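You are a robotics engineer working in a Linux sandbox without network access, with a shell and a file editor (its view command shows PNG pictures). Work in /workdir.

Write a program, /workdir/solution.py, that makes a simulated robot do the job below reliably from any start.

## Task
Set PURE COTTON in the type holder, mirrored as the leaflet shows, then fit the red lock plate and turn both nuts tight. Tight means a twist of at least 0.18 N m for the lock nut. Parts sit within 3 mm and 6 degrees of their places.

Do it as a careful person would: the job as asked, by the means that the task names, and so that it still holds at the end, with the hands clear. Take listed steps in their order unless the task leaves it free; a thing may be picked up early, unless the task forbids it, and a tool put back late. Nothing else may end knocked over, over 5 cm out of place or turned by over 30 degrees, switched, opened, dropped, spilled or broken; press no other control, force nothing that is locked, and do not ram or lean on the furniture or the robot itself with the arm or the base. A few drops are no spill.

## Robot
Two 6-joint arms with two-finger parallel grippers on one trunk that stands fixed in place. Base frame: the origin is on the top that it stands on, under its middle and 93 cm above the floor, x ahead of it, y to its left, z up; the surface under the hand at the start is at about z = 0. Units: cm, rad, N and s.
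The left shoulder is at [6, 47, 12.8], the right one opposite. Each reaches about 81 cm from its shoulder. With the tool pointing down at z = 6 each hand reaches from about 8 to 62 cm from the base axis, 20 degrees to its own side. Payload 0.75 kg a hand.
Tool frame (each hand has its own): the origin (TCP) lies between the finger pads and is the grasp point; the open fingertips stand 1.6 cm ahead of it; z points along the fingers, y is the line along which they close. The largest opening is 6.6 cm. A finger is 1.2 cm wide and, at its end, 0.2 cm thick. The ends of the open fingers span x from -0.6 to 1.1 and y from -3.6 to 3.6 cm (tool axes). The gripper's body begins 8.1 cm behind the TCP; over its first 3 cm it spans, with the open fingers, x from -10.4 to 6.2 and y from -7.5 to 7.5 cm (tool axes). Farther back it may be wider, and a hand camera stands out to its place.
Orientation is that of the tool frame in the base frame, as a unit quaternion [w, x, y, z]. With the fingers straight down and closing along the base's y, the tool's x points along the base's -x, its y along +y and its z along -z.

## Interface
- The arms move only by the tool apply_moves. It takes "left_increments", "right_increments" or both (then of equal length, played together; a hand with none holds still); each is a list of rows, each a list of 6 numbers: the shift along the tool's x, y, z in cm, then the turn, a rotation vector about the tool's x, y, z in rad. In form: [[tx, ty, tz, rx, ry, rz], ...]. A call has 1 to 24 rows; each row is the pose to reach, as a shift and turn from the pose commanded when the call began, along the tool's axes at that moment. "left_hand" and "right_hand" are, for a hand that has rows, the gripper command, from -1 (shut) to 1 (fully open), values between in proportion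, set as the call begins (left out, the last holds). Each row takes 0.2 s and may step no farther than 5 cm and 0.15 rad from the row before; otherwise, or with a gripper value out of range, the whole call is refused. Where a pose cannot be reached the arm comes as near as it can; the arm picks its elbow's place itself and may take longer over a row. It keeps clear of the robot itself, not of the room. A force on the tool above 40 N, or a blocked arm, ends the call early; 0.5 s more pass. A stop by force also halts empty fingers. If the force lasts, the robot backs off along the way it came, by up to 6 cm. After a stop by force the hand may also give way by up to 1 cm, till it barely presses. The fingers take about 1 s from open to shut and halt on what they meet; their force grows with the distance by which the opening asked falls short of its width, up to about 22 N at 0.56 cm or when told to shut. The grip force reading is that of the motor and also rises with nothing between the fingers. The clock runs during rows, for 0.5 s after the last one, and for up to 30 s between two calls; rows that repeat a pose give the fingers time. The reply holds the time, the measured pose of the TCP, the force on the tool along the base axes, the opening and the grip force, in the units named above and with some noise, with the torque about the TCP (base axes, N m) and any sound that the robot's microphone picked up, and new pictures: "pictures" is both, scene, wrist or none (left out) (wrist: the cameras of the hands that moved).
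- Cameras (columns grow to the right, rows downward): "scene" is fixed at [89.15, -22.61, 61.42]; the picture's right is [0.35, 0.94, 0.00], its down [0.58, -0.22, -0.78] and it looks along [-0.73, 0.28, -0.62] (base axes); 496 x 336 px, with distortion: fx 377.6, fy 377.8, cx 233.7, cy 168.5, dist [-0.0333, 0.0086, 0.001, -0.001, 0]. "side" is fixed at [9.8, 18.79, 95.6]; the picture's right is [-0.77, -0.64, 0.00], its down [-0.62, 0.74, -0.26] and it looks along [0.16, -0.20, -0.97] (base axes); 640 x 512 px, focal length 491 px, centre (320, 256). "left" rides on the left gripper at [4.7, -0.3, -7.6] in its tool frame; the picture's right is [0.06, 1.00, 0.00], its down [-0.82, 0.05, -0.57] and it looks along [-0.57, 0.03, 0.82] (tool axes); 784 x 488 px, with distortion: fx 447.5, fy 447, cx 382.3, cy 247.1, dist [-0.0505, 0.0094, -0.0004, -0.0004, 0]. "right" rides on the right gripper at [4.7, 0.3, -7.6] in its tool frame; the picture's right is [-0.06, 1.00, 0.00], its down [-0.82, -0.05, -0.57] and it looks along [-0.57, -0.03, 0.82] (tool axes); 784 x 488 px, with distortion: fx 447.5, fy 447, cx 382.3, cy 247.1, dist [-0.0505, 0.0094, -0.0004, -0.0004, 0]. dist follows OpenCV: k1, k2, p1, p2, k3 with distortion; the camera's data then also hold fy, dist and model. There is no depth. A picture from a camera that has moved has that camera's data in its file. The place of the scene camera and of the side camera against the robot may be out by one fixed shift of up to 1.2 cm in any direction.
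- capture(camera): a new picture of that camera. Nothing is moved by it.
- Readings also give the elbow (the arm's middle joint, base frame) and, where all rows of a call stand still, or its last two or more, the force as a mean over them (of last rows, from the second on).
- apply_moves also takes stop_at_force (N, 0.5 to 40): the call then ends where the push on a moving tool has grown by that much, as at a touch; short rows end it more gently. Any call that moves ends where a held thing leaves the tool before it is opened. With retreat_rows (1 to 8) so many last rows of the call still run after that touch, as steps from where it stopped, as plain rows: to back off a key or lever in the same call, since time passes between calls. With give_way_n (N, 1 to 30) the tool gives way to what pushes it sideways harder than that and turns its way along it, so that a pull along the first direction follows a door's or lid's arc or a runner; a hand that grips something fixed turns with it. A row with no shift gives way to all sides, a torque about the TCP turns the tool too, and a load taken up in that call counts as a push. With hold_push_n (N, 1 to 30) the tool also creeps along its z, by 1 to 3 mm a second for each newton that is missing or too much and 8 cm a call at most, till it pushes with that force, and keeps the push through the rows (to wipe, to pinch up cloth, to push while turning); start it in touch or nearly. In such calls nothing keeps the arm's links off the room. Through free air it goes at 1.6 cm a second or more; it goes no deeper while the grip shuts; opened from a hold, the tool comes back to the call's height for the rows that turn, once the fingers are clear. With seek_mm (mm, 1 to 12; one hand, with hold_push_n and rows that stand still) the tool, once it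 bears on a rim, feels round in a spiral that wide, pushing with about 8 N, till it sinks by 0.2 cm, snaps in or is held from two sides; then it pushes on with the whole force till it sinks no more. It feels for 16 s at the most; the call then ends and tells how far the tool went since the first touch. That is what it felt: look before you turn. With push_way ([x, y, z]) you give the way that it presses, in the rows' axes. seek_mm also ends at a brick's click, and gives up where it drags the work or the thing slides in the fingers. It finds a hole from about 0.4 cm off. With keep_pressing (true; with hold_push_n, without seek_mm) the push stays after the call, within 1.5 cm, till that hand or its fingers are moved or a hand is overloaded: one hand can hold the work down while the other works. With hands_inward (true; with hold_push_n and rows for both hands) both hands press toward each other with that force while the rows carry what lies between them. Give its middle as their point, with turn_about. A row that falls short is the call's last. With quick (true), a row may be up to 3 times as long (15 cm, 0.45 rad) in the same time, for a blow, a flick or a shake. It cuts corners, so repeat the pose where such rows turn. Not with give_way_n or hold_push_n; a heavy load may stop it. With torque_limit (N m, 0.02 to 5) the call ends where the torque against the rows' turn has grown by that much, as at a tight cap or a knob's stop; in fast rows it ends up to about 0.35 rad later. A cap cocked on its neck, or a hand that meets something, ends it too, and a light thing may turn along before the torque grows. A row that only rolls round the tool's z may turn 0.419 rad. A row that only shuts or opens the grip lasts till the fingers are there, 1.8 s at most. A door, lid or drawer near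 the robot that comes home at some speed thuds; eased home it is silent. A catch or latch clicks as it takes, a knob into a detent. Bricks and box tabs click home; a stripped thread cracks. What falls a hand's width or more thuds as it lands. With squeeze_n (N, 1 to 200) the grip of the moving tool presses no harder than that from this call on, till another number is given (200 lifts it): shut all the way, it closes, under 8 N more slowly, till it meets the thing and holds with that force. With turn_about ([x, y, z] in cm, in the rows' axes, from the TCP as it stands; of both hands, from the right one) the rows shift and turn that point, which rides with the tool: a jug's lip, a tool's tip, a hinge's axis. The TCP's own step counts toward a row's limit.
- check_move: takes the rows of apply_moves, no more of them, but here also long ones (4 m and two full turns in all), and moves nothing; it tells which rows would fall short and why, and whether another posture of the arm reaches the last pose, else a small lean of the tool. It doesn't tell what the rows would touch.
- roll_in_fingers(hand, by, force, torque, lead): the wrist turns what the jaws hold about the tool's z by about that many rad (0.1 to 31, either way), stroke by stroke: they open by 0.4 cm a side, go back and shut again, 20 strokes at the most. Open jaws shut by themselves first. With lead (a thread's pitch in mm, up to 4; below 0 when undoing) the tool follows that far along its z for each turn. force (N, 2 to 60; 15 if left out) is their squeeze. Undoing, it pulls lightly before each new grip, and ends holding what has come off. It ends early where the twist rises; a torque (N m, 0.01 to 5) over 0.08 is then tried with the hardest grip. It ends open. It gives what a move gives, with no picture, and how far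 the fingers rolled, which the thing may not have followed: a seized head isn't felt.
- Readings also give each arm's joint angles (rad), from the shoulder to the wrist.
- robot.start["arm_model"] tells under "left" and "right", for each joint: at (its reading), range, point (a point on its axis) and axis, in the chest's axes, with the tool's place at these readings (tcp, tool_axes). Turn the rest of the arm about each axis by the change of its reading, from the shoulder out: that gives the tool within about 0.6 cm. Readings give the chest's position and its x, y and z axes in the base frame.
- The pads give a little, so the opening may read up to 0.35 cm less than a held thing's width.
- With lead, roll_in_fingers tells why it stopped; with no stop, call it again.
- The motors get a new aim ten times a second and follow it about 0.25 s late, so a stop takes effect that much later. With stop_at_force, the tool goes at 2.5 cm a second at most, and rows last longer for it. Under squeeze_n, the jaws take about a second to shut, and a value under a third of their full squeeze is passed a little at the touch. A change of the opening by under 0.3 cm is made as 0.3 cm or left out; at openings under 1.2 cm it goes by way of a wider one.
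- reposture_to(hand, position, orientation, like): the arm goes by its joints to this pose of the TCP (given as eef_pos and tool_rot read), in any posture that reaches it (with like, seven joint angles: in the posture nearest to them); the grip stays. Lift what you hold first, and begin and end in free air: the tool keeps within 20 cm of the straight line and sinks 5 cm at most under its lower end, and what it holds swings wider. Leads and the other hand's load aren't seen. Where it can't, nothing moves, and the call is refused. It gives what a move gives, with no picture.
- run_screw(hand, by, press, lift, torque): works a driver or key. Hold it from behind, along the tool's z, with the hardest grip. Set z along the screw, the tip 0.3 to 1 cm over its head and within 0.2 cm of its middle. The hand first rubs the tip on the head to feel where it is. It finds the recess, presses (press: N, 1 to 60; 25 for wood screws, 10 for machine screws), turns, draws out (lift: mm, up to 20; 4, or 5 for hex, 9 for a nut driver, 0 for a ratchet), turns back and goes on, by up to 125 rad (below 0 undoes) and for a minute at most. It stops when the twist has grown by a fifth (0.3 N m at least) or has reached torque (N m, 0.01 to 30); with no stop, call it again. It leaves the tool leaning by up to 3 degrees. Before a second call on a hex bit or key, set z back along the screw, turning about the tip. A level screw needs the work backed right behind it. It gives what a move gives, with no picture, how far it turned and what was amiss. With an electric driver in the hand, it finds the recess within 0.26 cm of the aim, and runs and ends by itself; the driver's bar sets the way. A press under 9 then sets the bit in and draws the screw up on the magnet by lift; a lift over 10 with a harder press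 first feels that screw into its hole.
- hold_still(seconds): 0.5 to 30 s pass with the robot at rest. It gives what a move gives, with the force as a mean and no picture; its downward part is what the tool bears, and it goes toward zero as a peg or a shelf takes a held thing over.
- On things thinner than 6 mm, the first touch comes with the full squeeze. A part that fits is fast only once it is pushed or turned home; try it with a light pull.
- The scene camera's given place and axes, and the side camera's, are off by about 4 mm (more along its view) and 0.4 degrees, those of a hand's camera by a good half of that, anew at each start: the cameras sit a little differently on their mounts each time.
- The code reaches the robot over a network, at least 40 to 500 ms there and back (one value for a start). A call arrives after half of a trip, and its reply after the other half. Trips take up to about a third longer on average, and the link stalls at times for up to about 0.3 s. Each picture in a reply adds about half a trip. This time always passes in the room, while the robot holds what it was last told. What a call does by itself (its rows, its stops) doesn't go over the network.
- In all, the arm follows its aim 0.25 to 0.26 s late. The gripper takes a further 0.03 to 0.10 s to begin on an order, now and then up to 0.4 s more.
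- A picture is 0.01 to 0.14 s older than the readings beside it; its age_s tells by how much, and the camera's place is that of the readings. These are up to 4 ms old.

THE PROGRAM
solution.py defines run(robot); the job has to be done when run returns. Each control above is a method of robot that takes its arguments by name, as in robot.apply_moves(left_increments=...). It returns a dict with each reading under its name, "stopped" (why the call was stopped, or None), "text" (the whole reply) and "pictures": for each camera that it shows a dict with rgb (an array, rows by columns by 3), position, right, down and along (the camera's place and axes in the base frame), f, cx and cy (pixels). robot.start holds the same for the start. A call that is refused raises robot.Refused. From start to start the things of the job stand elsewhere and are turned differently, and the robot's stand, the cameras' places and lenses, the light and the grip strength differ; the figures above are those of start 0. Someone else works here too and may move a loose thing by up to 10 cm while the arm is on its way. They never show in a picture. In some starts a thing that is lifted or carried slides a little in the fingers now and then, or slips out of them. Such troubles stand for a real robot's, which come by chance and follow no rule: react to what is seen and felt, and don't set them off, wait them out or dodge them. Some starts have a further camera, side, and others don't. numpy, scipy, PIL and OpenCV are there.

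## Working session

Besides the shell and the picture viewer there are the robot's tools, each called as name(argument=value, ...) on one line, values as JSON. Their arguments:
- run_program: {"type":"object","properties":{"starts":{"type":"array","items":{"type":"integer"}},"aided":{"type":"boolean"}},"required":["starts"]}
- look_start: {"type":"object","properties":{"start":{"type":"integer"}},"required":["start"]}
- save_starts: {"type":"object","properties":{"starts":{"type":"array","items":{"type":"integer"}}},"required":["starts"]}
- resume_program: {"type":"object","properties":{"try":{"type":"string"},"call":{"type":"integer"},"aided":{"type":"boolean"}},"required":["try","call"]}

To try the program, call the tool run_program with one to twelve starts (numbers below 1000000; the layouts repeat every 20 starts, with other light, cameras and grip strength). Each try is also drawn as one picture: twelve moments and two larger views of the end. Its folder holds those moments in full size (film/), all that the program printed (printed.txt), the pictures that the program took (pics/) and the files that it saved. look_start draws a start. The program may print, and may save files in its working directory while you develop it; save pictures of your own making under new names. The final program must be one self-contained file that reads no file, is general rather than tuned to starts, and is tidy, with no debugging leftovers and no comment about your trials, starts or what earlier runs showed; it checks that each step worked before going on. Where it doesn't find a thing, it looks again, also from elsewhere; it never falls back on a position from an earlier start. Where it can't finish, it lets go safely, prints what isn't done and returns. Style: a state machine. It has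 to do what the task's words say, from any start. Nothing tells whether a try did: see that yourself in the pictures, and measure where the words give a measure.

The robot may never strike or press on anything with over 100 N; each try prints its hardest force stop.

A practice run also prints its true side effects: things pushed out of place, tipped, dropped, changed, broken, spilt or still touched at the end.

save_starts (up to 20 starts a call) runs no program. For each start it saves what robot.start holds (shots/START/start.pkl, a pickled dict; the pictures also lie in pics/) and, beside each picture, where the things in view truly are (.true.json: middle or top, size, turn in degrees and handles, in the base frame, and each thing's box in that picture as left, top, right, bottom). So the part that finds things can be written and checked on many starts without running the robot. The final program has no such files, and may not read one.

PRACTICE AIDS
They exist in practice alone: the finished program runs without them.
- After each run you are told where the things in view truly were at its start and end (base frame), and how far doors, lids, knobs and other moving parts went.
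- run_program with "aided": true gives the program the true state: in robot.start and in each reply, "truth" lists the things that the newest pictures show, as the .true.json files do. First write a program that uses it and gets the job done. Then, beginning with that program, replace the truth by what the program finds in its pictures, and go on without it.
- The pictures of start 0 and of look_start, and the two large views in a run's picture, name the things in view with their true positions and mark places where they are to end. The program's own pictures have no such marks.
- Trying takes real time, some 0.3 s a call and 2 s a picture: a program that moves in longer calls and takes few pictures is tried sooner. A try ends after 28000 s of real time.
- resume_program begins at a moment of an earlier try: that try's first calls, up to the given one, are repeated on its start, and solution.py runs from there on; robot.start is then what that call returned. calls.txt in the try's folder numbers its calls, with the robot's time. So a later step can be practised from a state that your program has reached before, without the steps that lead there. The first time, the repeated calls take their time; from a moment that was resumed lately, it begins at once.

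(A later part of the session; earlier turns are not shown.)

```bash
cd /workdir; cat src/c_vision.py
```

```text
# ---------------------------------------------------------------- pictures and edge fitting

class View:
    """One undistorted picture. `pose` is the camera's (axes: right, down, along) in the base frame."""

    def __init__(self, picture):
        self.K = np.array([[picture['f'], 0, picture['cx']], [0, picture.get('fy', picture['f']), picture['cy']], [0, 0, 1.]])
        self.focal = np.array([self.K[0, 0], self.K[1, 1]])
        self.rgb = cv2.undistort(np.ascontiguousarray(picture['rgb']), self.K, np.array(picture.get('dist', np.zeros(5)), float))
        self.size = np.array(self.rgb.shape[1::-1])
        u, _, vt = np.linalg.svd(np.c_[picture['right'], picture['down'], picture['along']])
        self.pose = pose(u @ vt, picture['position'])
        self.tone = np.sqrt(self.rgb.astype(np.float32) + 12)
        self.clear = np.zeros(self.rgb.shape[:2], bool)
        self.clear[4:-4, 4:-4] = True
        self._strength = None
        self.sort_colours()

    def sort_colours(self):
        """Masks of the green mat, of brass and of the red plate; the mat sets the white balance.

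        `warm` also takes in brass that glints, but the table too.
        """
        r, g, b = cv2.split(cv2.GaussianBlur(self.rgb.astype(np.float32), (0, 0), 0.8) + 4)
        green = (g > 1.1 * r) & (g > 1.03 * b)
        if green.sum() > 2000:
            r, b = r * 0.72 / np.median(r[green] / g[green]), b * 0.78 / np.median(b[green] / g[green])
        self.grey = (r + g + b) / 3
        self.green = (g > 1.19 * r) & (g > 1.08 * b)
        self.red = (r > 1.9 * g) & (r > 1.9 * b)
        self.warm = (r > 1.16 * b + 2) & (r > 0.87 * g) & (g > 0.58 * r)
        self.brass = self.warm & (b < 0.77 * g - 5)

    def pixels(self, in_camera):
        return in_camera[..., :2] / np.maximum(in_camera[..., 2:], 0.3) * self.focal + self.K[:2, 2]

    def project(self, points):
        return self.pixels(apply(inv(self.pose), points))

    def on_plane(self, pixels, z):
        rays = (np.atleast_2d(pixels) - self.K[:2, 2]) / self.focal
        rays = np.c_[rays, np.ones(len(rays))] @ self.pose[:3, :3].T
        return self.pose[:3, 3] + rays * ((z - self.pose[2, 3]) / np.minimum(rays[:, 2:], -1e-3))

    def ground(self, z):
        """For each pixel, the point that it shows on the level z."""
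        pixels = np.stack(np.meshgrid(*map(np.arange, self.size)), -1)
        return self.on_plane(pixels.reshape(-1, 2), z).reshape(*self.clear.shape, 3)

    def sample(self, image, pixels):
        grid = np.asarray(pixels, np.float32).reshape(-1, pixels.shape[-2], 2)
        out = cv2.remap(image, grid, None, cv2.INTER_LINEAR, borderMode=cv2.BORDER_REPLICATE)
        return out.reshape(pixels.shape[:-1] + image.shape[2:])

    def sees(self, pixels):
        at = np.clip(np.round(pixels), 0, self.size - 1).astype(int)
        return self.clear[at[..., 1], at[..., 0]]

    def scale(self, point):
        """Pixels per cm at a point."""
        return self.focal[0] / max(apply(inv(self.pose), point)[2], 1)

    def shadow(self, points, margin=0):
        """The part of the picture that a convex thing with these corners fills, widened by some pixels."""
        mask = np.zeros(self.clear.shape, np.uint8)
        hull = cv2.convexHull(np.round(np.clip(self.project(points), -5000, 5000)).astype(np.int32))
        cv2.fillConvexPoly(mask, hull, 1)
        if margin >= 1:
            cv2.polylines(mask, [hull], True, 1, 2 * int(margin))
        return mask > 0

    def rectify(self, image, T, xs, ys):
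        """The image as it lies on the xy plane of T (rows go with y), and where that plane is in sight."""
        pixels = self.project(apply(T, np.stack(np.meshgrid(xs, ys, [0.]), -1)[:, :, 0]))
        return self.sample(image.astype(np.float32), pixels), self.sees(pixels)

    def edge_maps(self):
        """Half-size maps of how much like an edge each spot is, for eight directions of the edge's normal."""
        if self._strength is None:
            small = cv2.pyrDown(self.tone)
            gx, gy = cv2.Sobel(small, cv2.CV_32F, 1, 0) / 8, cv2.Sobel(small, cv2.CV_32F, 0, 1) / 8
            maps = []
            for angle in np.arange(8) * np.pi / 8:
                c, s = np.float32(np.cos(angle)), np.float32(np.sin(angle))
                g = np.maximum(norm(gx * c + gy * s) - 0.7 * norm(gy * c - gx * s), 0)
                maps.append(cv2.GaussianBlur(cv2.dilate(g / (g + 0.35), np.ones((2, 2))), (0, 0), 1.2))
            self._strength = np.array(maps)
        return self._strength

    def find_edges(self, pixels, normals, reach):
        """Offset along each normal to the likeliest edge within reach, and that edge's strength."""
        steps = np.arange(-reach - 1.5, reach + 1.51, 0.5)
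        line = pixels[:, None] + steps[:, None] * normals[:, None]
        side = np.c_[-normals[:, 1], normals[:, 0]][:, None]
        profile = sum(self.sample(self.tone, line + k * side) for k in (-1.5, 0, 1.5)) / 3
        slope = norm(profile[:, 4:] - profile[:, :-4])
        steps = steps[3:-3]
        before, here, after = slope[:, :-2], slope[:, 1:-1], slope[:, 2:]
        peaks = here * ((here >= after) & (here > before))
        best = (np.sqrt(peaks) * np.exp(-0.5 * (steps / (0.8 * reach)) ** 2)).argmax(1)
        at = np.arange(len(best)), best
        fine = 0.25 * (before[at] - after[at]) / np.minimum(before[at] - 2 * here[at] + after[at], -1e-6)
        return steps[best] + np.clip(fine, -0.5, 0.5), peaks[at]


class Body:
    """A shape at a pose, with how far (shift and turn along its own axes) a fit may move it.

    The pose is in the base frame, or in the camera's frame if the body is held.
    """

    def __init__(self, shape, T, spread=None, held=False):
        self.shape, self.pose, self.held = shape, T.copy(), held
        self.spread = np.maximum(np.zeros(6) if spread is None else spread, 1e-5)
        self.score, self.count, self.error = 0., 0, np.zeros(6)

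    def in_camera(self, camera):
        return self.pose if self.held else inv(camera) @ self.pose


def blocked(eye, points, boxes):
    rays = points - eye
    rays = np.where(abs(rays) < 1e-9, 1e-9, rays)
    out = np.zeros(len(points), bool)
    for low, high in boxes:
        a, b = (np.add(low, 0.015) - eye) / rays, (np.subtract(high, 0.015) - eye) / rays
        out |= np.maximum(np.minimum(a, b).max(1), 0) < np.minimum(np.maximum(a, b).min(1), 1)
    return out


def visible_edges(view, camera, body, others):
    """The body's edge points that the camera can see: own coordinates, pixels and picture normals."""
    T = body.in_camera(camera)
    eye = inv(T)[:3, 3]
    points, tangents = body.shape.outline(eye)
    seen = apply(T, points)
    pixels = view.pixels(seen)
    along = view.pixels(seen + 0.01 * tangents @ T[:3, :3].T) - pixels
    good = (seen[:, 2] > 2) & view.sees(pixels) & (norm(along) * seen[:, 2] > 0.002 * view.focal[0])
    good &= ~blocked(eye, points, body.shape.boxes)
    for other in others:
        if other is not body and good.any():
            back = inv(other.in_camera(camera))
            good[good] = ~blocked(back[:3, 3], apply(back, seen[good]), other.shape.cover)
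    along = unit(along[good])
    return points[good], pixels[good], np.c_[along[:, 1], -along[:, 0]]


def fit(view, bodies, reaches=(6, 4, 3, 2), cover=(), doubt=None, start=None):
    """Move the bodies so that their edges lie on the picture's; sets each one's pose, score and error.

    With `doubt`, the covariance of the view's pose, the camera moves too, beginning at `start`.
    Returns the camera's pose and the information matrix of that pose which the picture gave.
    """
    camera = view.pose if start is None else start
    prior = np.diag(np.concatenate([np.full(6, 1e-5)] + [b.spread for b in bodies]) ** -2.)
    if doubt is not None:
        prior[:6, :6] = np.linalg.inv(doubt)
    moved = np.r_[pose_to_twist(inv(view.pose) @ camera), np.zeros(6 * len(bodies))]
    info = np.zeros_like(prior)
    everything = list(bodies) + list(cover)
    for reach in reaches:
        matches = []
        for body in bodies:
            points, pixels, normals = visible_edges(view, camera, body, everything)
            body.count = len(points)
            offset, strength = view.find_edges(pixels, normals, reach) if len(points) else (np.zeros(0), np.zeros(0))
            weight = np.clip((strength - 0.2) / 0.5, 0, 1)
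            matches.append((points, pixels + offset[:, None] * normals, normals, weight))
        for _ in range(3):
            info[:] = 0
            pull = np.zeros(len(prior))
            for k, (body, (points, targets, normals, weight)) in enumerate(zip(bodies, matches)):
                T = body.in_camera(camera)
                seen = apply(T, points)
                miss = ((view.pixels(seen) - targets) * normals).sum(1)
                slope = normals * view.focal / seen[:, 2:]
                slope = np.c_[slope, -(slope * seen[:, :2]).sum(1) / seen[:, 2]]
                own = slope @ T[:3, :3]
                J = np.c_[-slope, -np.cross(seen, slope), own, np.cross(points, own)]
                if body.held:
                    J[:, :6] = 0
                scale = max(0.6, reach / 4)
                w = weight / (1 + (miss / scale) ** 2) / (3 * scale) ** 2
                at = np.r_[:6, 6 * k + 6:6 * k + 12]
                info[np.ix_(at, at)] += J.T @ (J * w[:, None])
                pull[at] += J.T @ (w * miss)
                body.score = float((weight * np.exp(-0.5 * (miss / 1.1) ** 2)).sum() / max(len(points), 8))
            step = -np.linalg.solve(info + prior, pull + prior @ moved)
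            moved += step
            camera = camera @ twist_to_pose(step[:6])
            for k, body in enumerate(bodies):
                body.pose = body.pose @ twist_to_pose(step[6 * k + 6:6 * k + 12])
    covariance = np.linalg.inv(info + prior)
    for k, body in enumerate(bodies):
        body.error = np.sqrt(np.diag(covariance))[6 * k + 6:6 * k + 12]
    return camera, np.linalg.inv(covariance[:6, :6]) - prior[:6, :6]


def best_shifts(view, pixels, normals, reach, rolls=(0,), keep=3):
    """The rolls (about the picture's centre) and shifts that put most of these edge points on edges."""
    maps = view.edge_maps()
    steps = np.arange(-(reach // 3), reach // 3 + 1) * 3.
    grid = np.stack(np.meshgrid(steps, steps), -1).reshape(-1, 2)
    found = []
    for roll in rolls:
        turn = rot(Z * roll)[:2, :2]
        bins = np.round((np.arctan2(normals[:, 1], normals[:, 0]) + roll) / (np.pi / 8)).astype(int) % 8
        moved = (pixels - view.K[:2, 2]) @ turn.T + view.K[:2, 2] + grid[:, None]
        at = np.clip(np.round(moved / 2), 0, np.array(maps.shape[:0:-1]) - 1).astype(int)
        score = np.where(view.sees(moved), maps[bins, at[..., 1], at[..., 0]], 0.15).mean(1)
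        table = score.reshape(len(steps), -1).astype(np.float32)
        for i in np.flatnonzero(table == cv2.dilate(table, np.ones((3, 3)))):
            found.append((score[i], roll, grid[i]))
    return sorted(found, key=lambda f: -f[0])[:keep]


def camera_guesses(view, bodies, reach, rolls=(0,), keep=3, cover=()):
    """Camera poses, turned a little from the view's, under which the bodies' edges meet the picture's."""
    edges = [visible_edges(view, view.pose, body, list(bodies) + list(cover)) for body in bodies]
    pixels, normals = np.vstack([e[1] for e in edges]), np.vstack([e[2] for e in edges])
    if len(pixels) < 8:
        return [view.pose]
    every = max(1, len(pixels) // 200)
    middle = pixels.mean(0) - view.K[:2, 2]
    out = []
    for _, roll, by in best_shifts(view, pixels[::every], normals[::every], reach, rolls, keep):
        rolled = rot(Z * roll)[:2, :2] @ middle
        turn = turn_between(unit(np.r_[rolled / view.focal, 1]), unit(np.r_[(rolled + by) / view.focal, 1]))
        out.append(view.pose @ pose((turn @ rot(Z * roll)).T))
    return out
```

```bash
cd /workdir; cat src/d_find.py
```

```text
# ---------------------------------------------------------------- finding things in pictures

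class Part:
    """A loose part. It is not `sure` while only a patch of its colour has been seen."""

    def __init__(self, kind, T, sure=True, distance=0.):
        self.kind, self.pose, self.sure, self.distance = kind, T, sure, distance

    @property
    def centre(self):
        return apply(self.pose, self.kind.middle)

    @property
    def hull(self):
        return apply(self.pose, self.kind.hull)

    @property
    def upright(self):
        return self.sure and self.kind.fitting > 0 and tilt_of(self.pose) < 6 * DEG


GROUND = np.arange(0, 70, 0.25), np.arange(-42, 42, 0.25)
GROUND_POINTS = np.stack(np.meshgrid(*GROUND, [0.]), -1)[:, :, 0]


def beyond_mat(mat, points):
    """How far points lie outside the mat's edge; negative on the mat."""
    return box_distance(apply(inv(mat), points)[..., :2], -MAT_SIZE / 2, MAT_SIZE / 2)


def best_rectangle(evidence, size, yaws, z):
    """The rectangle on the ground with most evidence inside and least around it: (score, pose)."""
    steps = np.arange(-int(2 * norm(size)) - 6, int(2 * norm(size)) + 7) / 4
    spots = np.stack(np.meshgrid(steps, steps), -1)
    best = -1, None
    for yaw in yaws:
        outside = box_distance(spots @ rot(Z * yaw)[:2, :2], -size / 2, size / 2)
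        kernel = np.clip(-4 * outside, -1, 1) * (outside < 1.5)
        score = cv2.filter2D(evidence.astype(np.float32), -1, kernel / abs(kernel).sum(), borderType=cv2.BORDER_CONSTANT)
        at = np.unravel_index(score.argmax(), score.shape)
        if score[at] > best[0]:
            best = score[at], flat_pose(*GROUND_POINTS[at][:2], z, yaw)
    return best


def find_mat(views):
    green, seen = np.moveaxis([view.rectify(view.green, shift(0, 0, MAT_TOP), *GROUND) for view in views], 1, 0)
    share = (green * seen).sum(0) / np.maximum(seen.sum(0), 1)
    evidence = (np.minimum(3 * share, 1.5) - 0.5) * seen.any(0)
    score, mat = best_rectangle(evidence, MAT_SIZE, np.arange(-12, 13) * DEG, 0)
    return mat if score > 0.25 else None


def find_holder(view, mat):
    """The holder's rough pose, which may be half a turn out, as the grey rectangle on the mat."""
    evidence = np.where(view.green, -1., np.where(view.brass | view.red, 0.4, 1))
    evidence, seen = view.rectify(evidence, shift(0, 0, MAT_TOP + FLOOR), *GROUND)
    on_mat = np.clip(-beyond_mat(mat, GROUND_POINTS) / 2, 0, 1)
    evidence = np.where(evidence > 0, evidence * on_mat, 2 * evidence) * seen
    score, holder = best_rectangle(evidence, HOLDER_SIZE + 0.6, np.arange(0, 180, 3) * DEG, MAT_TOP)
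    return holder if score > 0.3 else None


class Glyphs:
    """Every type's face in every turn, to be matched with pictures of a plane at ten pixels a cm."""
    HALF = 13

    def __init__(self):
        steps = np.arange(-self.HALF, self.HALF + 1) / 10
        spots = np.stack(np.meshgrid(steps, steps), -1)
        self.entries = [(kind, yaw) for kind in TYPES.values() for yaw in np.arange(0, kind.period - 0.01, 7.5 * DEG)]
        masks, faces = [], []
        for kind, yaw in self.entries:
            own = spots @ rot(Z * yaw)[:2, :2]
            mask = (abs(own) < kind.size[:2] / 2 - 0.05).all(-1)
            face = cv2.remap(cv2.GaussianBlur(kind.glyph, (0, 0), 2.5), np.float32(own * 40 + 59.5), None, cv2.INTER_LINEAR)
            masks.append(mask.ravel() / np.sqrt(mask.sum()))
            faces.append(unit(((face - face[mask].mean()) * mask).ravel()))
        self.masks, self.faces = np.float32(masks).T, np.float32(faces).T

    def read(self, view, plane, half_extent):
        """Faces that lie in the plane this near to its origin, best first: (score, kind, the type's pose)."""
        xs, ys = (np.arange(-count, count + 1) / 10 for count in np.int32(np.multiply(half_extent, 10)) + self.HALF)
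        grey = cv2.GaussianBlur(view.grey, (0, 0), view.scale(plane[:3, 3]) / 30)
        (grey, seen), (brass, _) = (view.rectify(image, plane, xs, ys) for image in (grey, view.warm))
        whole = cv2.erode(np.uint8(seen), cv2.getStructuringElement(cv2.MORPH_ELLIPSE, (19, 19))) > 0
        spots = np.argwhere(((cv2.blur(brass, (13, 13)) > 0.85) & whole)[self.HALF:-self.HALF, self.HALF:-self.HALF])
        if not len(spots):
            return []
        windows = np.lib.stride_tricks.sliding_window_view(grey - grey.mean(), (2 * self.HALF + 1,) * 2)
        patches = windows[spots[:, 0], spots[:, 1]].reshape(len(spots), -1)
        contrast = patches ** 2 @ np.float32(self.masks > 0) - (patches @ self.masks) ** 2
        scores = patches @ self.faces / np.sqrt(np.maximum(contrast, 0) + 3000)
        best, found = scores.max(1), []
        while best.max() > 0.55:
            at = best.argmax()
            kind, yaw = self.entries[scores[at].argmax()]
            row, column = spots[at] + self.HALF
            found.append((best[at], kind, plane @ flat_pose(xs[column], ys[row], -TYPE_HEIGHT, yaw)))
            best[norm(spots - spots[at]) < 15] = 0
        return found


GLYPHS = Glyphs()
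ON_LEVEL = np.array([0.4, 0.4, 0.1, 0.01, 0.01, 0.12])


def fitted(view, kind, T, spread=ON_LEVEL, reaches=(6, 4, 3, 2), cover=()):
    body = Body(kind.shape, T, spread)
    fit(view, [body], reaches, cover)
    return body


def fitted_any_way(view, kind, T, spread=ON_LEVEL, reaches=(6, 4, 3, 2), cover=()):
    """The best fit of a part in this pose, or turned to another in which it looks nearly the same."""
    body = fitted(view, kind, T, spread, reaches, cover)
    return max([body] + [fitted(view, kind, body.pose @ turn, spread, reaches, cover) for turn in kind.alike], key=lambda body: body.score)


def filled(view, kind, T):
    """How much of the part's silhouette has its colour; nothing if too little of it is in sight."""
    shadow = view.shadow(apply(T, kind.hull))
    seen = shadow & view.clear
    return (view.red if kind is PLATE else view.warm)[seen].mean() if seen.sum() > 0.75 * shadow.sum() else 0


def patches_of(view, mask):
    """The connected patches of a mask."""
    mask = cv2.morphologyEx(np.uint8(mask & view.clear), cv2.MORPH_OPEN, np.ones((3, 3)))
    count, labels, stats, _ = cv2.connectedComponentsWithStats(cv2.morphologyEx(mask, cv2.MORPH_CLOSE, np.ones((5, 5))))
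    return [labels == k for k in range(1, count) if stats[k, cv2.CC_STAT_AREA] > 200]


def lumps_of(view, patch):
    """The middle pixels of those parts of a patch that are wide enough to be a type or a nut."""
    solid = np.uint8(binary_fill_holes(patch))
    scale = view.scale(view.on_plane(np.argwhere(patch).mean(0)[::-1], MAT_TOP + 1)[0])
    width = cv2.GaussianBlur(cv2.distanceTransform(solid, cv2.DIST_L2, 5), (0, 0), 0.3 * scale) / scale
    while width.max() > 0.42:
        row, column = np.unravel_index(width.argmax(), width.shape)
        yield np.array([column, row], float)
        cv2.circle(width, (int(column), int(row)), int(2.3 * scale), 0, -1)


def resting_point(view, pixel, mat, height):
    """The point that a pixel shows, taking it to be this high over the mat or the table."""
    point = view.on_plane(pixel, MAT_TOP + height)[0]
    return point if beyond_mat(mat, point) < 0 else view.on_plane(pixel, height)[0]


def find_types(view, mat, patch):
    """The types in a patch that stand on the mat."""
    footprint = view.on_plane(np.argwhere(patch)[::5, ::-1], MAT_TOP + TYPE_HEIGHT)
    low, high = footprint.min(0), footprint.max(0)
    for _, kind, T in GLYPHS.read(view, shift(*(low + high) / 2), np.clip((high - low)[:2] / 2 - 0.4, 0.2, 6)):
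        if beyond_mat(mat, T[:3, 3]) < 0.8:
            body = fitted_any_way(view, kind, T, reaches=(3, 2, 2))
            if body.score > 0.5 and filled(view, kind, body.pose) > 0.85:
                yield Part(kind, body.pose)


def find_flat(view, mat, kind, patch, middle):
    """The nut or the plate if that, lying flat on the mat, is what the patch shows there."""
    point = view.on_plane(middle, MAT_TOP + kind.middle[2])[0]
    starts = [shift(*point - kind.middle)]
    if kind is PLATE:
        (x, y), sides, angle = cv2.minAreaRect(np.float32(view.on_plane(np.argwhere(patch)[::3, ::-1], point[2])[:, :2]))
        middle, unseen = flat_pose(x, y, MAT_TOP, angle * DEG + (sides[0] > sides[1]) * np.pi / 2), kind.size[1] - max(sides)
        starts = [middle @ shift(0, share * unseen, 0) for share in (0, -0.5, 0.5)]
    spread = ON_LEVEL * (1, 1, 1, 1, 1, kind is PLATE)
    body = max((fitted_any_way(view, kind, T, spread, (10, 6, 3, 2)) for T in starts), key=lambda body: body.score)
    if body.score > (0.7 if kind is PLATE else 0.6) and filled(view, kind, body.pose) > 0.85 and beyond_mat(mat, body.pose[:3, 3]) < -0.4:
        return Part(kind, body.pose)


def uncovered(view, parts):
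    """The pixels that none of these parts fills."""
    free = np.ones(view.clear.shape, bool)
    for part in parts:
        free &= ~view.shadow(part.hull, 1 + 0.22 * view.scale(part.centre))
    return free


def find_parts(view, mat, known):
    """The parts in the picture besides the known ones; what does not lie as usual comes back unsure."""
    def unsure(kind, pixel):
        return Part(kind, shift(*resting_point(view, pixel, mat, kind.middle[2]) - kind.middle), sure=False)

    ground = apply(inv(mat), view.ground(MAT_TOP))[..., :2]
    near = (ground > -MAT_SIZE / 2 - (12, 8)).all(-1) & (ground < MAT_SIZE / 2 + (4.6, 12)).all(-1)
    brass = near & (view.brass | view.warm & (abs(ground) < MAT_SIZE / 2 - 0.9).all(-1))
    brass &= uncovered(view, [part for part in known if part.kind is not PLATE])
    found = [part for patch in patches_of(view, brass) for part in find_types(view, mat, patch)]
    for patch in patches_of(view, brass & uncovered(view, found)):
        for middle in lumps_of(view, patch):
            found.append(find_flat(view, mat, NUT, patch, middle) or unsure(BLOCK, middle))
    for patch in patches_of(view, near & view.red & uncovered(view, known)):
        middle = np.argwhere(patch).mean(0)[::-1]
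        if patch.sum() > 12 * view.scale(view.on_plane(middle, MAT_TOP)[0]) ** 2:
            found.append(find_flat(view, mat, PLATE, patch, middle) or unsure(PLATE, middle))
    for part in found:
        part.distance = norm(part.centre - view.pose[:3, 3])
    return found


def apart(view, one, other):
    """How far apart two sightings are across the line of sight; a plate's middle is less certain."""
    if (one.kind is PLATE) != (other.kind is PLATE):
        return np.inf
    return norm(view.project(one.centre) - view.project(other.centre)) / view.scale(one.centre) / (3 if one.kind is PLATE else 1)


def levelled(part, within=9 * DEG):
    """The part with the axis that is nearly upright made quite upright, if it has one."""
    axes = np.vstack([part.pose[:3, :3].T, -part.pose[:3, :3].T])
    up = axes[axes[:, 2].argmax()]
    if up[2] > np.cos(within):
        part.pose = pose(turn_between(up, Z) @ part.pose[:3, :3], part.centre) @ shift(*-part.kind.middle)
    return part


def laid_down(part):
    """The pose in which a part comes to rest when it falls onto the mat."""
    rest = levelled(Part(part.kind, part.pose), 40 * DEG)
    return shift(0, 0, MAT_TOP - rest.hull[:, 2].min()) @ rest.pose


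def read_block(block, views, outward):
    """The type that a block is, if a view shows its face, and whether it is clear which side that is.

    Else it stays a block, whose face is taken to be the side that was least seen to be plain.
    """
    faces, guesses, steps = [], [], np.linspace(-0.6, 0.6, 13)
    for k, sign in itertools.product(range(3), (1, -1)):
        normal, along = sign * np.eye(3)[k], np.eye(3)[k - 1]
        size = np.roll(block.kind.size, 1 - k)[[0, 2, 1]]
        plane = block.pose @ pose(np.c_[along, np.cross(normal, along), normal], block.kind.middle + normal * size[2] / 2)
        contrasts = []
        for view in views:
            grey, seen = view.rectify(view.grey, plane, steps, steps)
            if angle_between(plane[:3, 2], view.pose[:3, 3] - plane[:3, 3]) < 74 * DEG and seen.all():
                contrasts.append(np.ptp(np.log(np.percentile(grey, (12, 88)) + 10)))
                for score, kind, T in GLYPHS.read(view, plane @ shift(0, 0, 0.08), (0.4, 0.4))[:1]:
                    askew = wrap(yaw_of(inv(plane) @ T), np.pi / 2)
                    if score > 0.68 and abs(askew) < 17 * DEG and contrasts[-1] > 0.3:
                        faces.append((score, Part(kind, T @ pose(rot(-Z * askew)))))
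        unplain = min(contrasts, default=0.55 if plane[2, 2] > -0.8 else 0.42)
        likely = min(unplain, 0.7) * (1 if size[2] > 1.8 else 0.6) + 0.02 * plane[:3, 2] @ outward
        guesses.append((likely, Part(block_kind(size), plane @ shift(0, 0, -size[2]))))
    ranked = sorted(faces or guesses, key=lambda option: -option[0])
    return ranked[0][1], bool(faces) or ranked[0][0] > ranked[1][0] + 0.07


def attitudes(most_tilt, yaws):
    """Rotations that tilt a part by up to so many degrees in all directions, in each of these yaws."""
    tilts = [rot(Z * way) @ X * tilt * DEG for tilt in range(0, most_tilt + 1, 11)
             for way in np.linspace(0, 2 * np.pi, int(33 * np.sin(tilt * DEG)) + 1, endpoint=False)]
    return [rot(tilt) @ rot(Z * yaw * DEG) for tilt in tilts for yaw in yaws]


def meeting_point(views, pixels, weights):
    """The point nearest to the lines of sight through these pixels."""
    eyes = np.array([view.pose[:3, 3] for view in views])
    rays = unit(np.array([view.on_plane(pixel, 0)[0] for view, pixel in zip(views, pixels)]) - eyes)
    across = (np.eye(3) - rays[:, :, None] * rays[:, None]) * np.reshape(weights, (-1, 1, 1))
    return np.linalg.lstsq(across.sum(0), np.einsum('nij,nj->i', across, eyes), rcond=None)[0]


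def fit_in_all(views, part, rounds):
    """Move a part till it agrees with pictures from different sides; returns how well it does."""
    kind = part.kind
    for spread, reaches in [((0.25, 0.1), (7, 5, 3))] * rounds + [((0.1, 0.012), (4, 2))]:
        bodies = [fitted(view, kind, part.pose, np.repeat(spread, 3), reaches) for view in views]
        weights = [body.score ** 4 + 1e-3 for body in bodies]
        centre = meeting_point(views, [view.project(apply(body.pose, kind.middle)) for view, body in zip(views, bodies)], weights)
        turn = np.average([rotvec(body.pose[:3, :3] @ part.pose[:3, :3].T) for body in bodies], 0, weights)
        part.pose = pose(rot(turn) @ part.pose[:3, :3], centre) @ shift(*-kind.middle)
    scores = sorted(body.score * filled(view, kind, body.pose) for view, body in zip(views, bodies))
    return np.mean(scores[len(views) > 2:])


def likely_poses(views, kind, point):
    """The attitudes and places near a point in which a part's edges best meet those of the pictures."""
    options = []
    for R in {BLOCK: attitudes(55, range(0, 90, 10)), NUT: attitudes(176, [0]), PLATE: attitudes(33, range(0, 180, 6))}[kind]:
        body = Body(kind.shape, pose(R, point) @ shift(*-kind.middle))
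        edges = [visible_edges(view, view.pose, body, [])[1:] for view in views]
        if min(len(pixels) for pixels, _ in edges) > 20:
            best = [best_shifts(view, pixels[::2], normals[::2], int((1.6 if kind is PLATE else 1.1) * view.scale(point)), keep=1)[0]
                    for view, (pixels, normals) in zip(views, edges)]
            scores = np.array([score for score, _, _ in best])
            centre = meeting_point(views, [view.project(point) + by for view, (_, _, by) in zip(views, best)], scores ** 4 + 1e-4)
            options.append((scores.sum(), Part(kind, pose(R, centre) @ shift(*-kind.middle))))
    parts = [part for _, part in sorted(options, key=lambda option: -option[0])]
    return parts[:8] + [part for part in parts[8:] if tilt_of(part.pose) < DEG][:3]


def identify(views, vague, point):
    """The part, lying in any way near a point, that pictures from different sides show best: (score, part)."""
    def best_of(parts, rounds):
        return max(((fit_in_all(views, part, rounds), part) for part in parts), key=lambda option: option[0], default=(0, None))

    options = []
    for kind in [PLATE] if vague is PLATE else [BLOCK, NUT]:
        score, part = best_of(likely_poses(views, kind, point), 2)
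        if part and kind is BLOCK:
            middle = part.pose @ shift(*kind.middle)
            kinds = [block_kind(np.roll((width, 2.16, 2.16), k)) for width in (1.65, 1.85, 2.05) for k in range(3)]
            score, part = best_of([Part(kind, middle @ shift(*-kind.middle)) for kind in kinds], 2)
        elif part:
            flips = [part.pose @ pose(rot(axis * np.pi), kind.middle) @ shift(*-kind.middle) for axis in (0 * X, X, Y, Z)]
            score, part = best_of([Part(kind, T) for T in flips if kind is NUT or T[2, 2] >= 0], 1)
        options.append((score, part))
    return max(options, key=lambda option: option[0])


def searched(view, part, spread, reach, cover):
    """The best fit of a part that may have been shifted over its level by some pixels."""
    bodies = []
    for camera in [view.pose] + camera_guesses(view, [Body(part.kind.shape, part.pose)], reach, cover=cover):
        moved = apply(view.pose @ inv(camera), part.centre)
        start = shift(*view.on_plane(view.project(moved), part.centre[2])[0] - part.centre) @ part.pose
        bodies.append(fitted(view, part.kind, start, spread, cover=cover))
    return fitted_any_way(view, part.kind, max(bodies, key=lambda body: body.score).pose, spread, cover=cover)


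def searched_flat_nut(view, centre, *search):
    """The best fit of a nut that lies flat, which is upside down if the collar shows on top."""
    upright, over = (searched(view, Part(NUT, pose(rot(X * angle), centre) @ shift(*-NUT.middle)), *search) for angle in (0, np.pi))
    collar = Body(NUT_COLLAR, over.pose)
    fit(view, [collar], (2,))
    return over if collar.score > 0.65 else upright
```

```bash
cd /workdir; cat src/e_arm.py
```

```text
# ---------------------------------------------------------------- the arms

def turns(axis, angles):
    """Rotations about one of the coordinate axes, for an array of angles."""
    angles = np.asarray(angles, float)
    out = np.zeros(angles.shape + (3, 3))
    i, j = (axis + 1) % 3, (axis + 2) % 3
    out[..., axis, axis] = 1
    out[..., i, i] = out[..., j, j] = np.cos(angles)
    out[..., j, i] = np.sin(angles)
    out[..., i, j] = -out[..., j, i]
    return out


class Kinematics:
    """Closed-form kinematics of one arm; the left arm is the mirror image of the right."""
    JOINTS = [0, 1, 3, 4, 5, 6]
    TOOL_AXES = np.array([[0, 0, 1.], [0, 1, 0], [-1, 0, 0]])

    def __init__(self, side, start):
        model = start['arm_model'][side]
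        points = np.array(model['point'])
        self.mirror = np.diag([1, -1 if side == 'left' else 1, 1, 1.])
        self.shoulder = points[1] + start['chest position']
        upper = points[3] - points[1]
        self.upper, self.fore, self.hand = norm(upper), norm(points[5] - points[3]), norm(model['tcp'] - points[5])
        reach = turns(2, model['at'][0]).T @ self.mirror[:3, :3] @ upper
        self.crank = np.arctan2(reach[0], reach[2]) - model['at'][1]
        self.limits = np.array(model['range'])[self.JOINTS]

    def forward(self, q):
        q = np.moveaxis(q, -1, 0)
        upper = turns(2, q[0]) @ turns(1, q[1] + self.crank)
        fore = turns(2, q[0]) @ turns(1, q[1] + q[2] - np.pi / 2)
        tool = fore @ turns(0, q[3]) @ turns(1, q[4]) @ turns(0, q[5]) @ self.TOOL_AXES
        place = upper[..., 2] * self.upper + fore[..., 0] * self.fore + tool[..., 2] * self.hand
        return shift(*self.shoulder) @ self.mirror @ pose(tool, place) @ self.mirror

    def inverse(self, T):
        """Joint angles for one pose or an array of poses, and by how much the arm is short of stretched.

        The elbow stays a little bent even for a pose that is too far, or it might snap through.
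        """
        T = self.mirror @ shift(*-self.shoulder) @ T @ self.mirror
        wrist = T[..., :3, 3] - self.hand * T[..., :3, 2]
        swing, distance = np.arctan2(wrist[..., 1], wrist[..., 0]), norm(wrist)
        bend = np.arccos(np.clip((distance ** 2 - self.upper ** 2 - self.fore ** 2) / (2 * self.upper * self.fore), -1, np.cos(0.12)))
        lift = (np.arctan2(norm(wrist[..., :2]), wrist[..., 2]) - self.crank
                - np.arctan2(self.fore * np.sin(bend), self.upper + self.fore * np.cos(bend)))
        fore = turns(2, swing) @ turns(1, lift + bend + self.crank - np.pi / 2)
        M = np.swapaxes(fore, -1, -2) @ T[..., :3, :3] @ self.TOOL_AXES.T
        q = np.stack([swing, lift, bend + self.crank, np.arctan2(M[..., 1, 0], -M[..., 2, 0]),
                      np.arccos(np.clip(M[..., 0, 0], -1, 1)), np.arctan2(M[..., 0, 1], M[..., 0, 2])], -1)
        return q, self.upper + self.fore - distance

    def trunk_room(self, q):
        """How much room the hand and the forearm leave the trunk and the arm's own base at these joint angles."""
        tool, upper = self.forward(q), turns(2, q[..., 0]) @ turns(1, q[..., 1] + self.crank)
        elbow = self.shoulder + upper[..., 2] @ self.mirror[:3, :3] * self.upper
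        forearm = np.linspace(tool[..., :3, 3] - self.hand * tool[..., :3, 2], elbow, 8)
        hand = carry(tool, np.vstack([BODY_POINTS, *on_fingers([TIP], 6.6)]))
        return np.minimum.reduce([from_trunk(hand).min(-1) - 2.7, from_trunk(forearm).min(0) - 6.6,
                                  norm((hand - self.shoulder)[..., :2]).min(-1) - 9.5])


class Calibration:
    """Kalman filter over each arm's joint offsets and camera mount, and the holder's place on the mat."""
    PER_ARM = np.array([0.012, 0.015, 0.02, 0.05, 0.05, 0.05, 0.25, 0.25, 0.25, 0.005, 0.005, 0.005])
    PLAY = np.array([0.08, 0.08, 0.09, 0.007, 0.007, 0.005])

    def __init__(self):
        self.mean = np.zeros(27)
        self.covariance = np.diag(np.r_[self.PER_ARM, self.PER_ARM, 3, 3, 0.2] ** 2)

    def holder(self, mean=None):
        x, y, yaw = (self.mean if mean is None else mean)[24:]
        return flat_pose(x, y, MAT_TOP, yaw)

    def put_holder(self, T, spread):
        self.mean[24:] = T[0, 3], T[1, 3], yaw_of(T)
        self.covariance[24:] = self.covariance[:, 24:] = 0
        self.loosen_holder(spread)

    def loosen_holder(self, spread):
        self.covariance[24:, 24:] += np.diag(np.array([spread, spread, spread / 10]) ** 2)

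    def linearise(self, predict):
        """A predicted pose, and how it changes (along its own axes) with the filter's state."""
        base = predict(self.mean)
        back = inv(base)
        J = np.zeros((6, len(self.mean)))
        for k in range(len(self.mean)):
            D = (back @ predict(self.mean + 1e-5 * (np.arange(len(self.mean)) == k))) / 1e-5
            J[:, k] = D[0, 3], D[1, 3], D[2, 3], D[2, 1], D[0, 2], D[1, 0]
        return base, J

    def doubt(self, predict):
        """The covariance of a predicted pose."""
        J = self.linearise(predict)[1]
        return J @ self.covariance @ J.T + np.diag(self.PLAY ** 2)

    def update(self, predict, measured, info, play, gate=40):
        """Take in a measured pose unless it is too far from the predicted one."""
        noise = np.linalg.inv(info + np.diag([0.1] * 3 + [10] * 3)) + np.diag(np.square(play))
        before = self.mean.copy()
        for _ in range(2):
            predicted, J = self.linearise(predict)
            miss = pose_to_twist(inv(predicted) @ measured) + J @ (self.mean - before)
            total = J @ self.covariance @ J.T + noise
            if miss @ np.linalg.solve(total, miss) > gate:
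                self.mean = before
                return False
            gain = self.covariance @ J.T @ np.linalg.inv(total)
            self.mean = before + gain @ miss
        self.covariance = self.covariance - gain @ total @ gain.T
        return True


class Trouble(Exception):
    """A step did not go as it should."""


class Arm:
    """One arm. Poses given to and returned by it are true ones, as far as the calibration knows.

    `load` is the part that it holds, with its pose in the tool frame. `sag` is how far the joints would
    rest from their commands if they had no friction. `barred` are postures that it was stopped short of.
    """
    FULL_GAP, TRUNK_MARGIN = 6.6, 2.5

    def __init__(self, side, link, calibration):
        self.side, self.link, self.calibration = side, link, calibration
        self.kinematics = Kinematics(side, link.reading)
        self.first, self.hand_of = (0, -1) if side == 'left' else (12, 1)
        self.command, self.sag = self.kinematics.forward(self.angles), np.zeros(6)
        self.load = self.open_view = None
        self.calibrated, self.surveyed, self.barred = False, 0, []

    def read(self, name):
        return self.link.reading[f'{self.side}_{name}']

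    @property
    def angles(self):
        """The joints as they are read."""
        return np.array(self.read('joint angles'))[Kinematics.JOINTS]

    @property
    def joints(self):
        """The joints as they are commanded."""
        return self.kinematics.inverse(self.command)[0]

    @property
    def rolled(self):
        """How far the last joint has turned about the tool's z."""
        return self.hand_of * self.joints[5]

    @property
    def friction(self):
        """How far friction lets each joint trail its command; the shoulder's grows with the reach."""
        return np.array([2, 0.37 * norm((self.command[:3, 3] - self.kinematics.shoulder)[:2]), 6.5, 2.5, 3.2, 2.5]) / 1000

    @property
    def offsets(self):
        return self.calibration.mean[self.first:self.first + 6]

    @property
    def gap(self):
        return self.read('finger_gap')

    @property
    def twist(self):
        """The torque that resists the tool's rolling forward."""
        return -np.dot(self.read('wrist_torque'), self.command[:3, 2])

    def mount(self, mean=None):
        mean = self.calibration.mean if mean is None else mean
        return CAMERA_MOUNT[self.side] @ twist_to_pose(mean[self.first + 6:self.first + 12])

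    def tool_model(self):
        """The tool's present true pose as a function of the calibration's state."""
        q = self.angles
        return lambda mean: self.kinematics.forward(q + mean[self.first:self.first + 6])

    @property
    def tool(self):
        return self.tool_model()(self.calibration.mean)

    @property
    def carried(self):
        return Part(self.load.kind, self.tool @ self.load.pose)

    def joints_for(self, T):
        return self.kinematics.inverse(T)[0] - self.offsets

    def can_reach(self, T, slack=1.0):
        q, left = self.kinematics.inverse(T)
        q = q - self.offsets
        low, high = self.kinematics.limits.T
        free = (q > low + 0.13).all(-1) & (q < high - 0.13).all(-1) & (q[..., 4] > 0.3) & (abs(q[..., 3]) < 1.7)
        for joints in self.barred:
            free &= abs(q - joints).max(-1) > 0.15
        return free & (left > slack) & (self.kinematics.trunk_room(q) > self.TRUNK_MARGIN)

    def effort(self, T):
        """Roughly the seconds that it takes to get to a pose."""
        return (abs(self.joints_for(T) - self.joints) * (2.5, 2.5, 2, 1.4, 1.4, 1.4)).max(-1)

    def path(self, stations, step):
        """Commanded poses that take the joints through these stations in steps that a row can make."""
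        out = []
        for a, b in zip(stations, stations[1:]):
            for count in range(1, 200):
                poses = self.kinematics.forward(np.linspace(a, b, count + 1))
                steps = inv(poses[:-1]) @ poses[1:]
                if norm(steps[:, :3, 3]).max() <= step and norm(rotvec(steps[:, :3, :3])).max() <= 0.14:
                    break
            out += list(poses[1:])
        return out

    def play(self, poses, opening=None, **options):
        """Send commanded poses (as they would be read); returns why the arm stopped early, if it did."""
        if opening is not None:
            options[f'{self.side}_hand'] = float(np.clip(2 * opening / self.FULL_GAP - 1, -1, 1))
        stopped = None
        for first in range(0, len(poses), 24):
            batch = poses[first:first + 24]
            options[f'{self.side}_increments'] = [pose_to_twist(inv(self.command) @ T).tolist() for T in batch]
            reply = self.link.call('apply_moves', **options)
            stopped = reply['stopped'] or ('out of reach' if 'out of reach' in reply['text'] else None)
            self.command = self.kinematics.forward(self.angles) if stopped else batch[-1]
            if stopped:
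                break
        if self.load and self.gap < 1.2:
            raise Trouble(f'the {self.load.kind.name} slipped out of the {self.side} hand')
        return stopped

    def move(self, poses, **options):
        stopped = self.play(poses, **options)
        if stopped:
            self.barred = self.barred[-5:] + [self.kinematics.inverse(poses[-1])[0]]
            raise Trouble(f'the {self.side} arm was stopped: {stopped}')

    def follow(self, start, end, up, **options):
        """Take the joints from start to end with the shoulder raised by `up`.

        The shoulder comes down last, so that friction leaves the tool a little high and never low.
        """
        shoulder, trail = np.eye(6)[1], self.friction[1] + self.sag[1]
        first, last = start - shoulder * (up + trail), end - shoulder * max(up + trail, 0.075)
        poses = self.path([self.joints, first, last], 4.) + self.path([last, end], 2.5)
        self.move(poses + poses[-1:], **options)
        self.sag[1] = self.angles[1] - end[1] + self.friction[1]

    def nudge(self, target, step=0.5, **options):
        """Go to a pose nearby.

        Each joint's command first leaps ahead by what friction will take up. In the end it comes back
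        to where the joint is not strained, so that this does not creep on.
        """
        here, there, friction = self.angles, self.joints_for(target), self.friction
        self.sag = np.clip(self.sag, here - self.joints - friction, here - self.joints + friction)
        lead = friction * np.clip((there - here) / 0.003, -1, 1) - self.sag
        poses = self.path([self.joints, here + lead], 4.) + self.path([here + lead, there + lead], step)
        self.move(poses + [poses[-1], self.kinematics.forward(there - self.sag)], **options)
        self.sag += 0.7 * (self.angles - there)

    def trim(self, by):
        """Shift the fingertips a little with the wrist alone, which has the least friction."""
        wrist, tip = apply(self.tool, [-Z * self.kinematics.hand, TIP])
        self.nudge(pose(turn_between(tip - wrist, tip + by - wrist), wrist) @ shift(*-wrist) @ self.tool)

    def lift(self, by):
        self.nudge(shift(*by) @ self.tool, 1.5)

    def aim_higher(self, by):
        """Shift the command alone, which changes how hard the soft arm bears down on what it holds."""
        self.move([shift(0, 0, by) @ self.command])

    def feel(self):
        """Press down lightly and feel round in a small spiral, till the load sinks onto its stud."""
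        self.play([self.command] * 3, hold_push_n=2, seek_mm=3, push_way=(-self.tool[2, :3]).tolist())
        self.command = self.kinematics.forward(self.angles)

    def roll(self, by, rate, **options):
        """Turn the last joint alone, at `rate` a row."""
        shares = np.linspace(0, 1, int(np.ceil(abs(by) / rate)) + 1)[1:]
        return self.play([self.command @ pose(rot(Z * by * share)) for share in [*shares, 1, 1]], **options)

    def grip(self, opening, rows=3):
        self.play([self.command] * rows, opening)

    def look(self):
        """A picture from the hand's camera, with its calibrated pose and the fingers masked out."""
        view = View(self.link.robot.capture(camera=self.side)['pictures'][self.side])
        tool = self.tool_model()
        view.camera_model = lambda mean: tool(mean) @ self.mount(mean)
        view.pose = view.camera_model(self.calibration.mean)
        self.hide_fingers(view)
        return view

    def hide_fingers(self, view):
        for solid in FINGER_SOLIDS:
            for points in on_fingers(solid, self.gap):
                view.clear &= ~view.shadow(apply(view.pose @ inv(self.mount()), points), 4)

    def would_show(self, tools, points):
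        """For each tool pose and each point, whether a type there would be seen well enough to be read."""
        cameras = tools @ self.mount()
        pixels = self.open_view.pixels(carry(inv(cameras), points))
        rays = cameras[:, None, :3, 3] - points
        return self.open_view.sees(pixels) & (norm(rays) < 36) & (angle_between(rays, Z) < 42 * DEG)

    def calibrate_mount(self, picture):
        """Find where the camera sits from the outline of the open fingers."""
        view = View(picture)
        fingers = Body(Shape([line for lines in on_fingers(FINGER_EDGES, self.gap) for line in lines], spacing=0.15), np.eye(4))
        view.pose = self.mount()
        self.open_view = View(picture)
        self.hide_fingers(self.open_view)
        self.open_view.clear = cv2.distanceTransform(np.uint8(self.open_view.clear), cv2.DIST_L2, 3) > 32
        doubt = np.diag(self.calibration.PER_ARM[6:] ** 2)
        best = 0, None, None
        for offset in np.vstack([np.zeros(3), corners((-0.22,) * 3, (0.22,) * 3)]):
            mount, info = fit(view, [fingers], (20, 12, 7, 4, 2), doubt=doubt, start=view.pose @ shift(*offset))
            if fingers.score > best[0]:
                best = fingers.score, mount, info
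        return best[0] > 0.7 and self.calibration.update(self.mount, best[1], best[2], [0.02, 0.02, 0.03, 0.002, 0.002, 0.002])


class Link:
    """The robot and its newest readings."""

    def __init__(self, robot):
        self.robot, self.reading = robot, robot.start

    def call(self, name, **arguments):
        self.reading = getattr(self.robot, name)(**arguments)
        return self.reading
```

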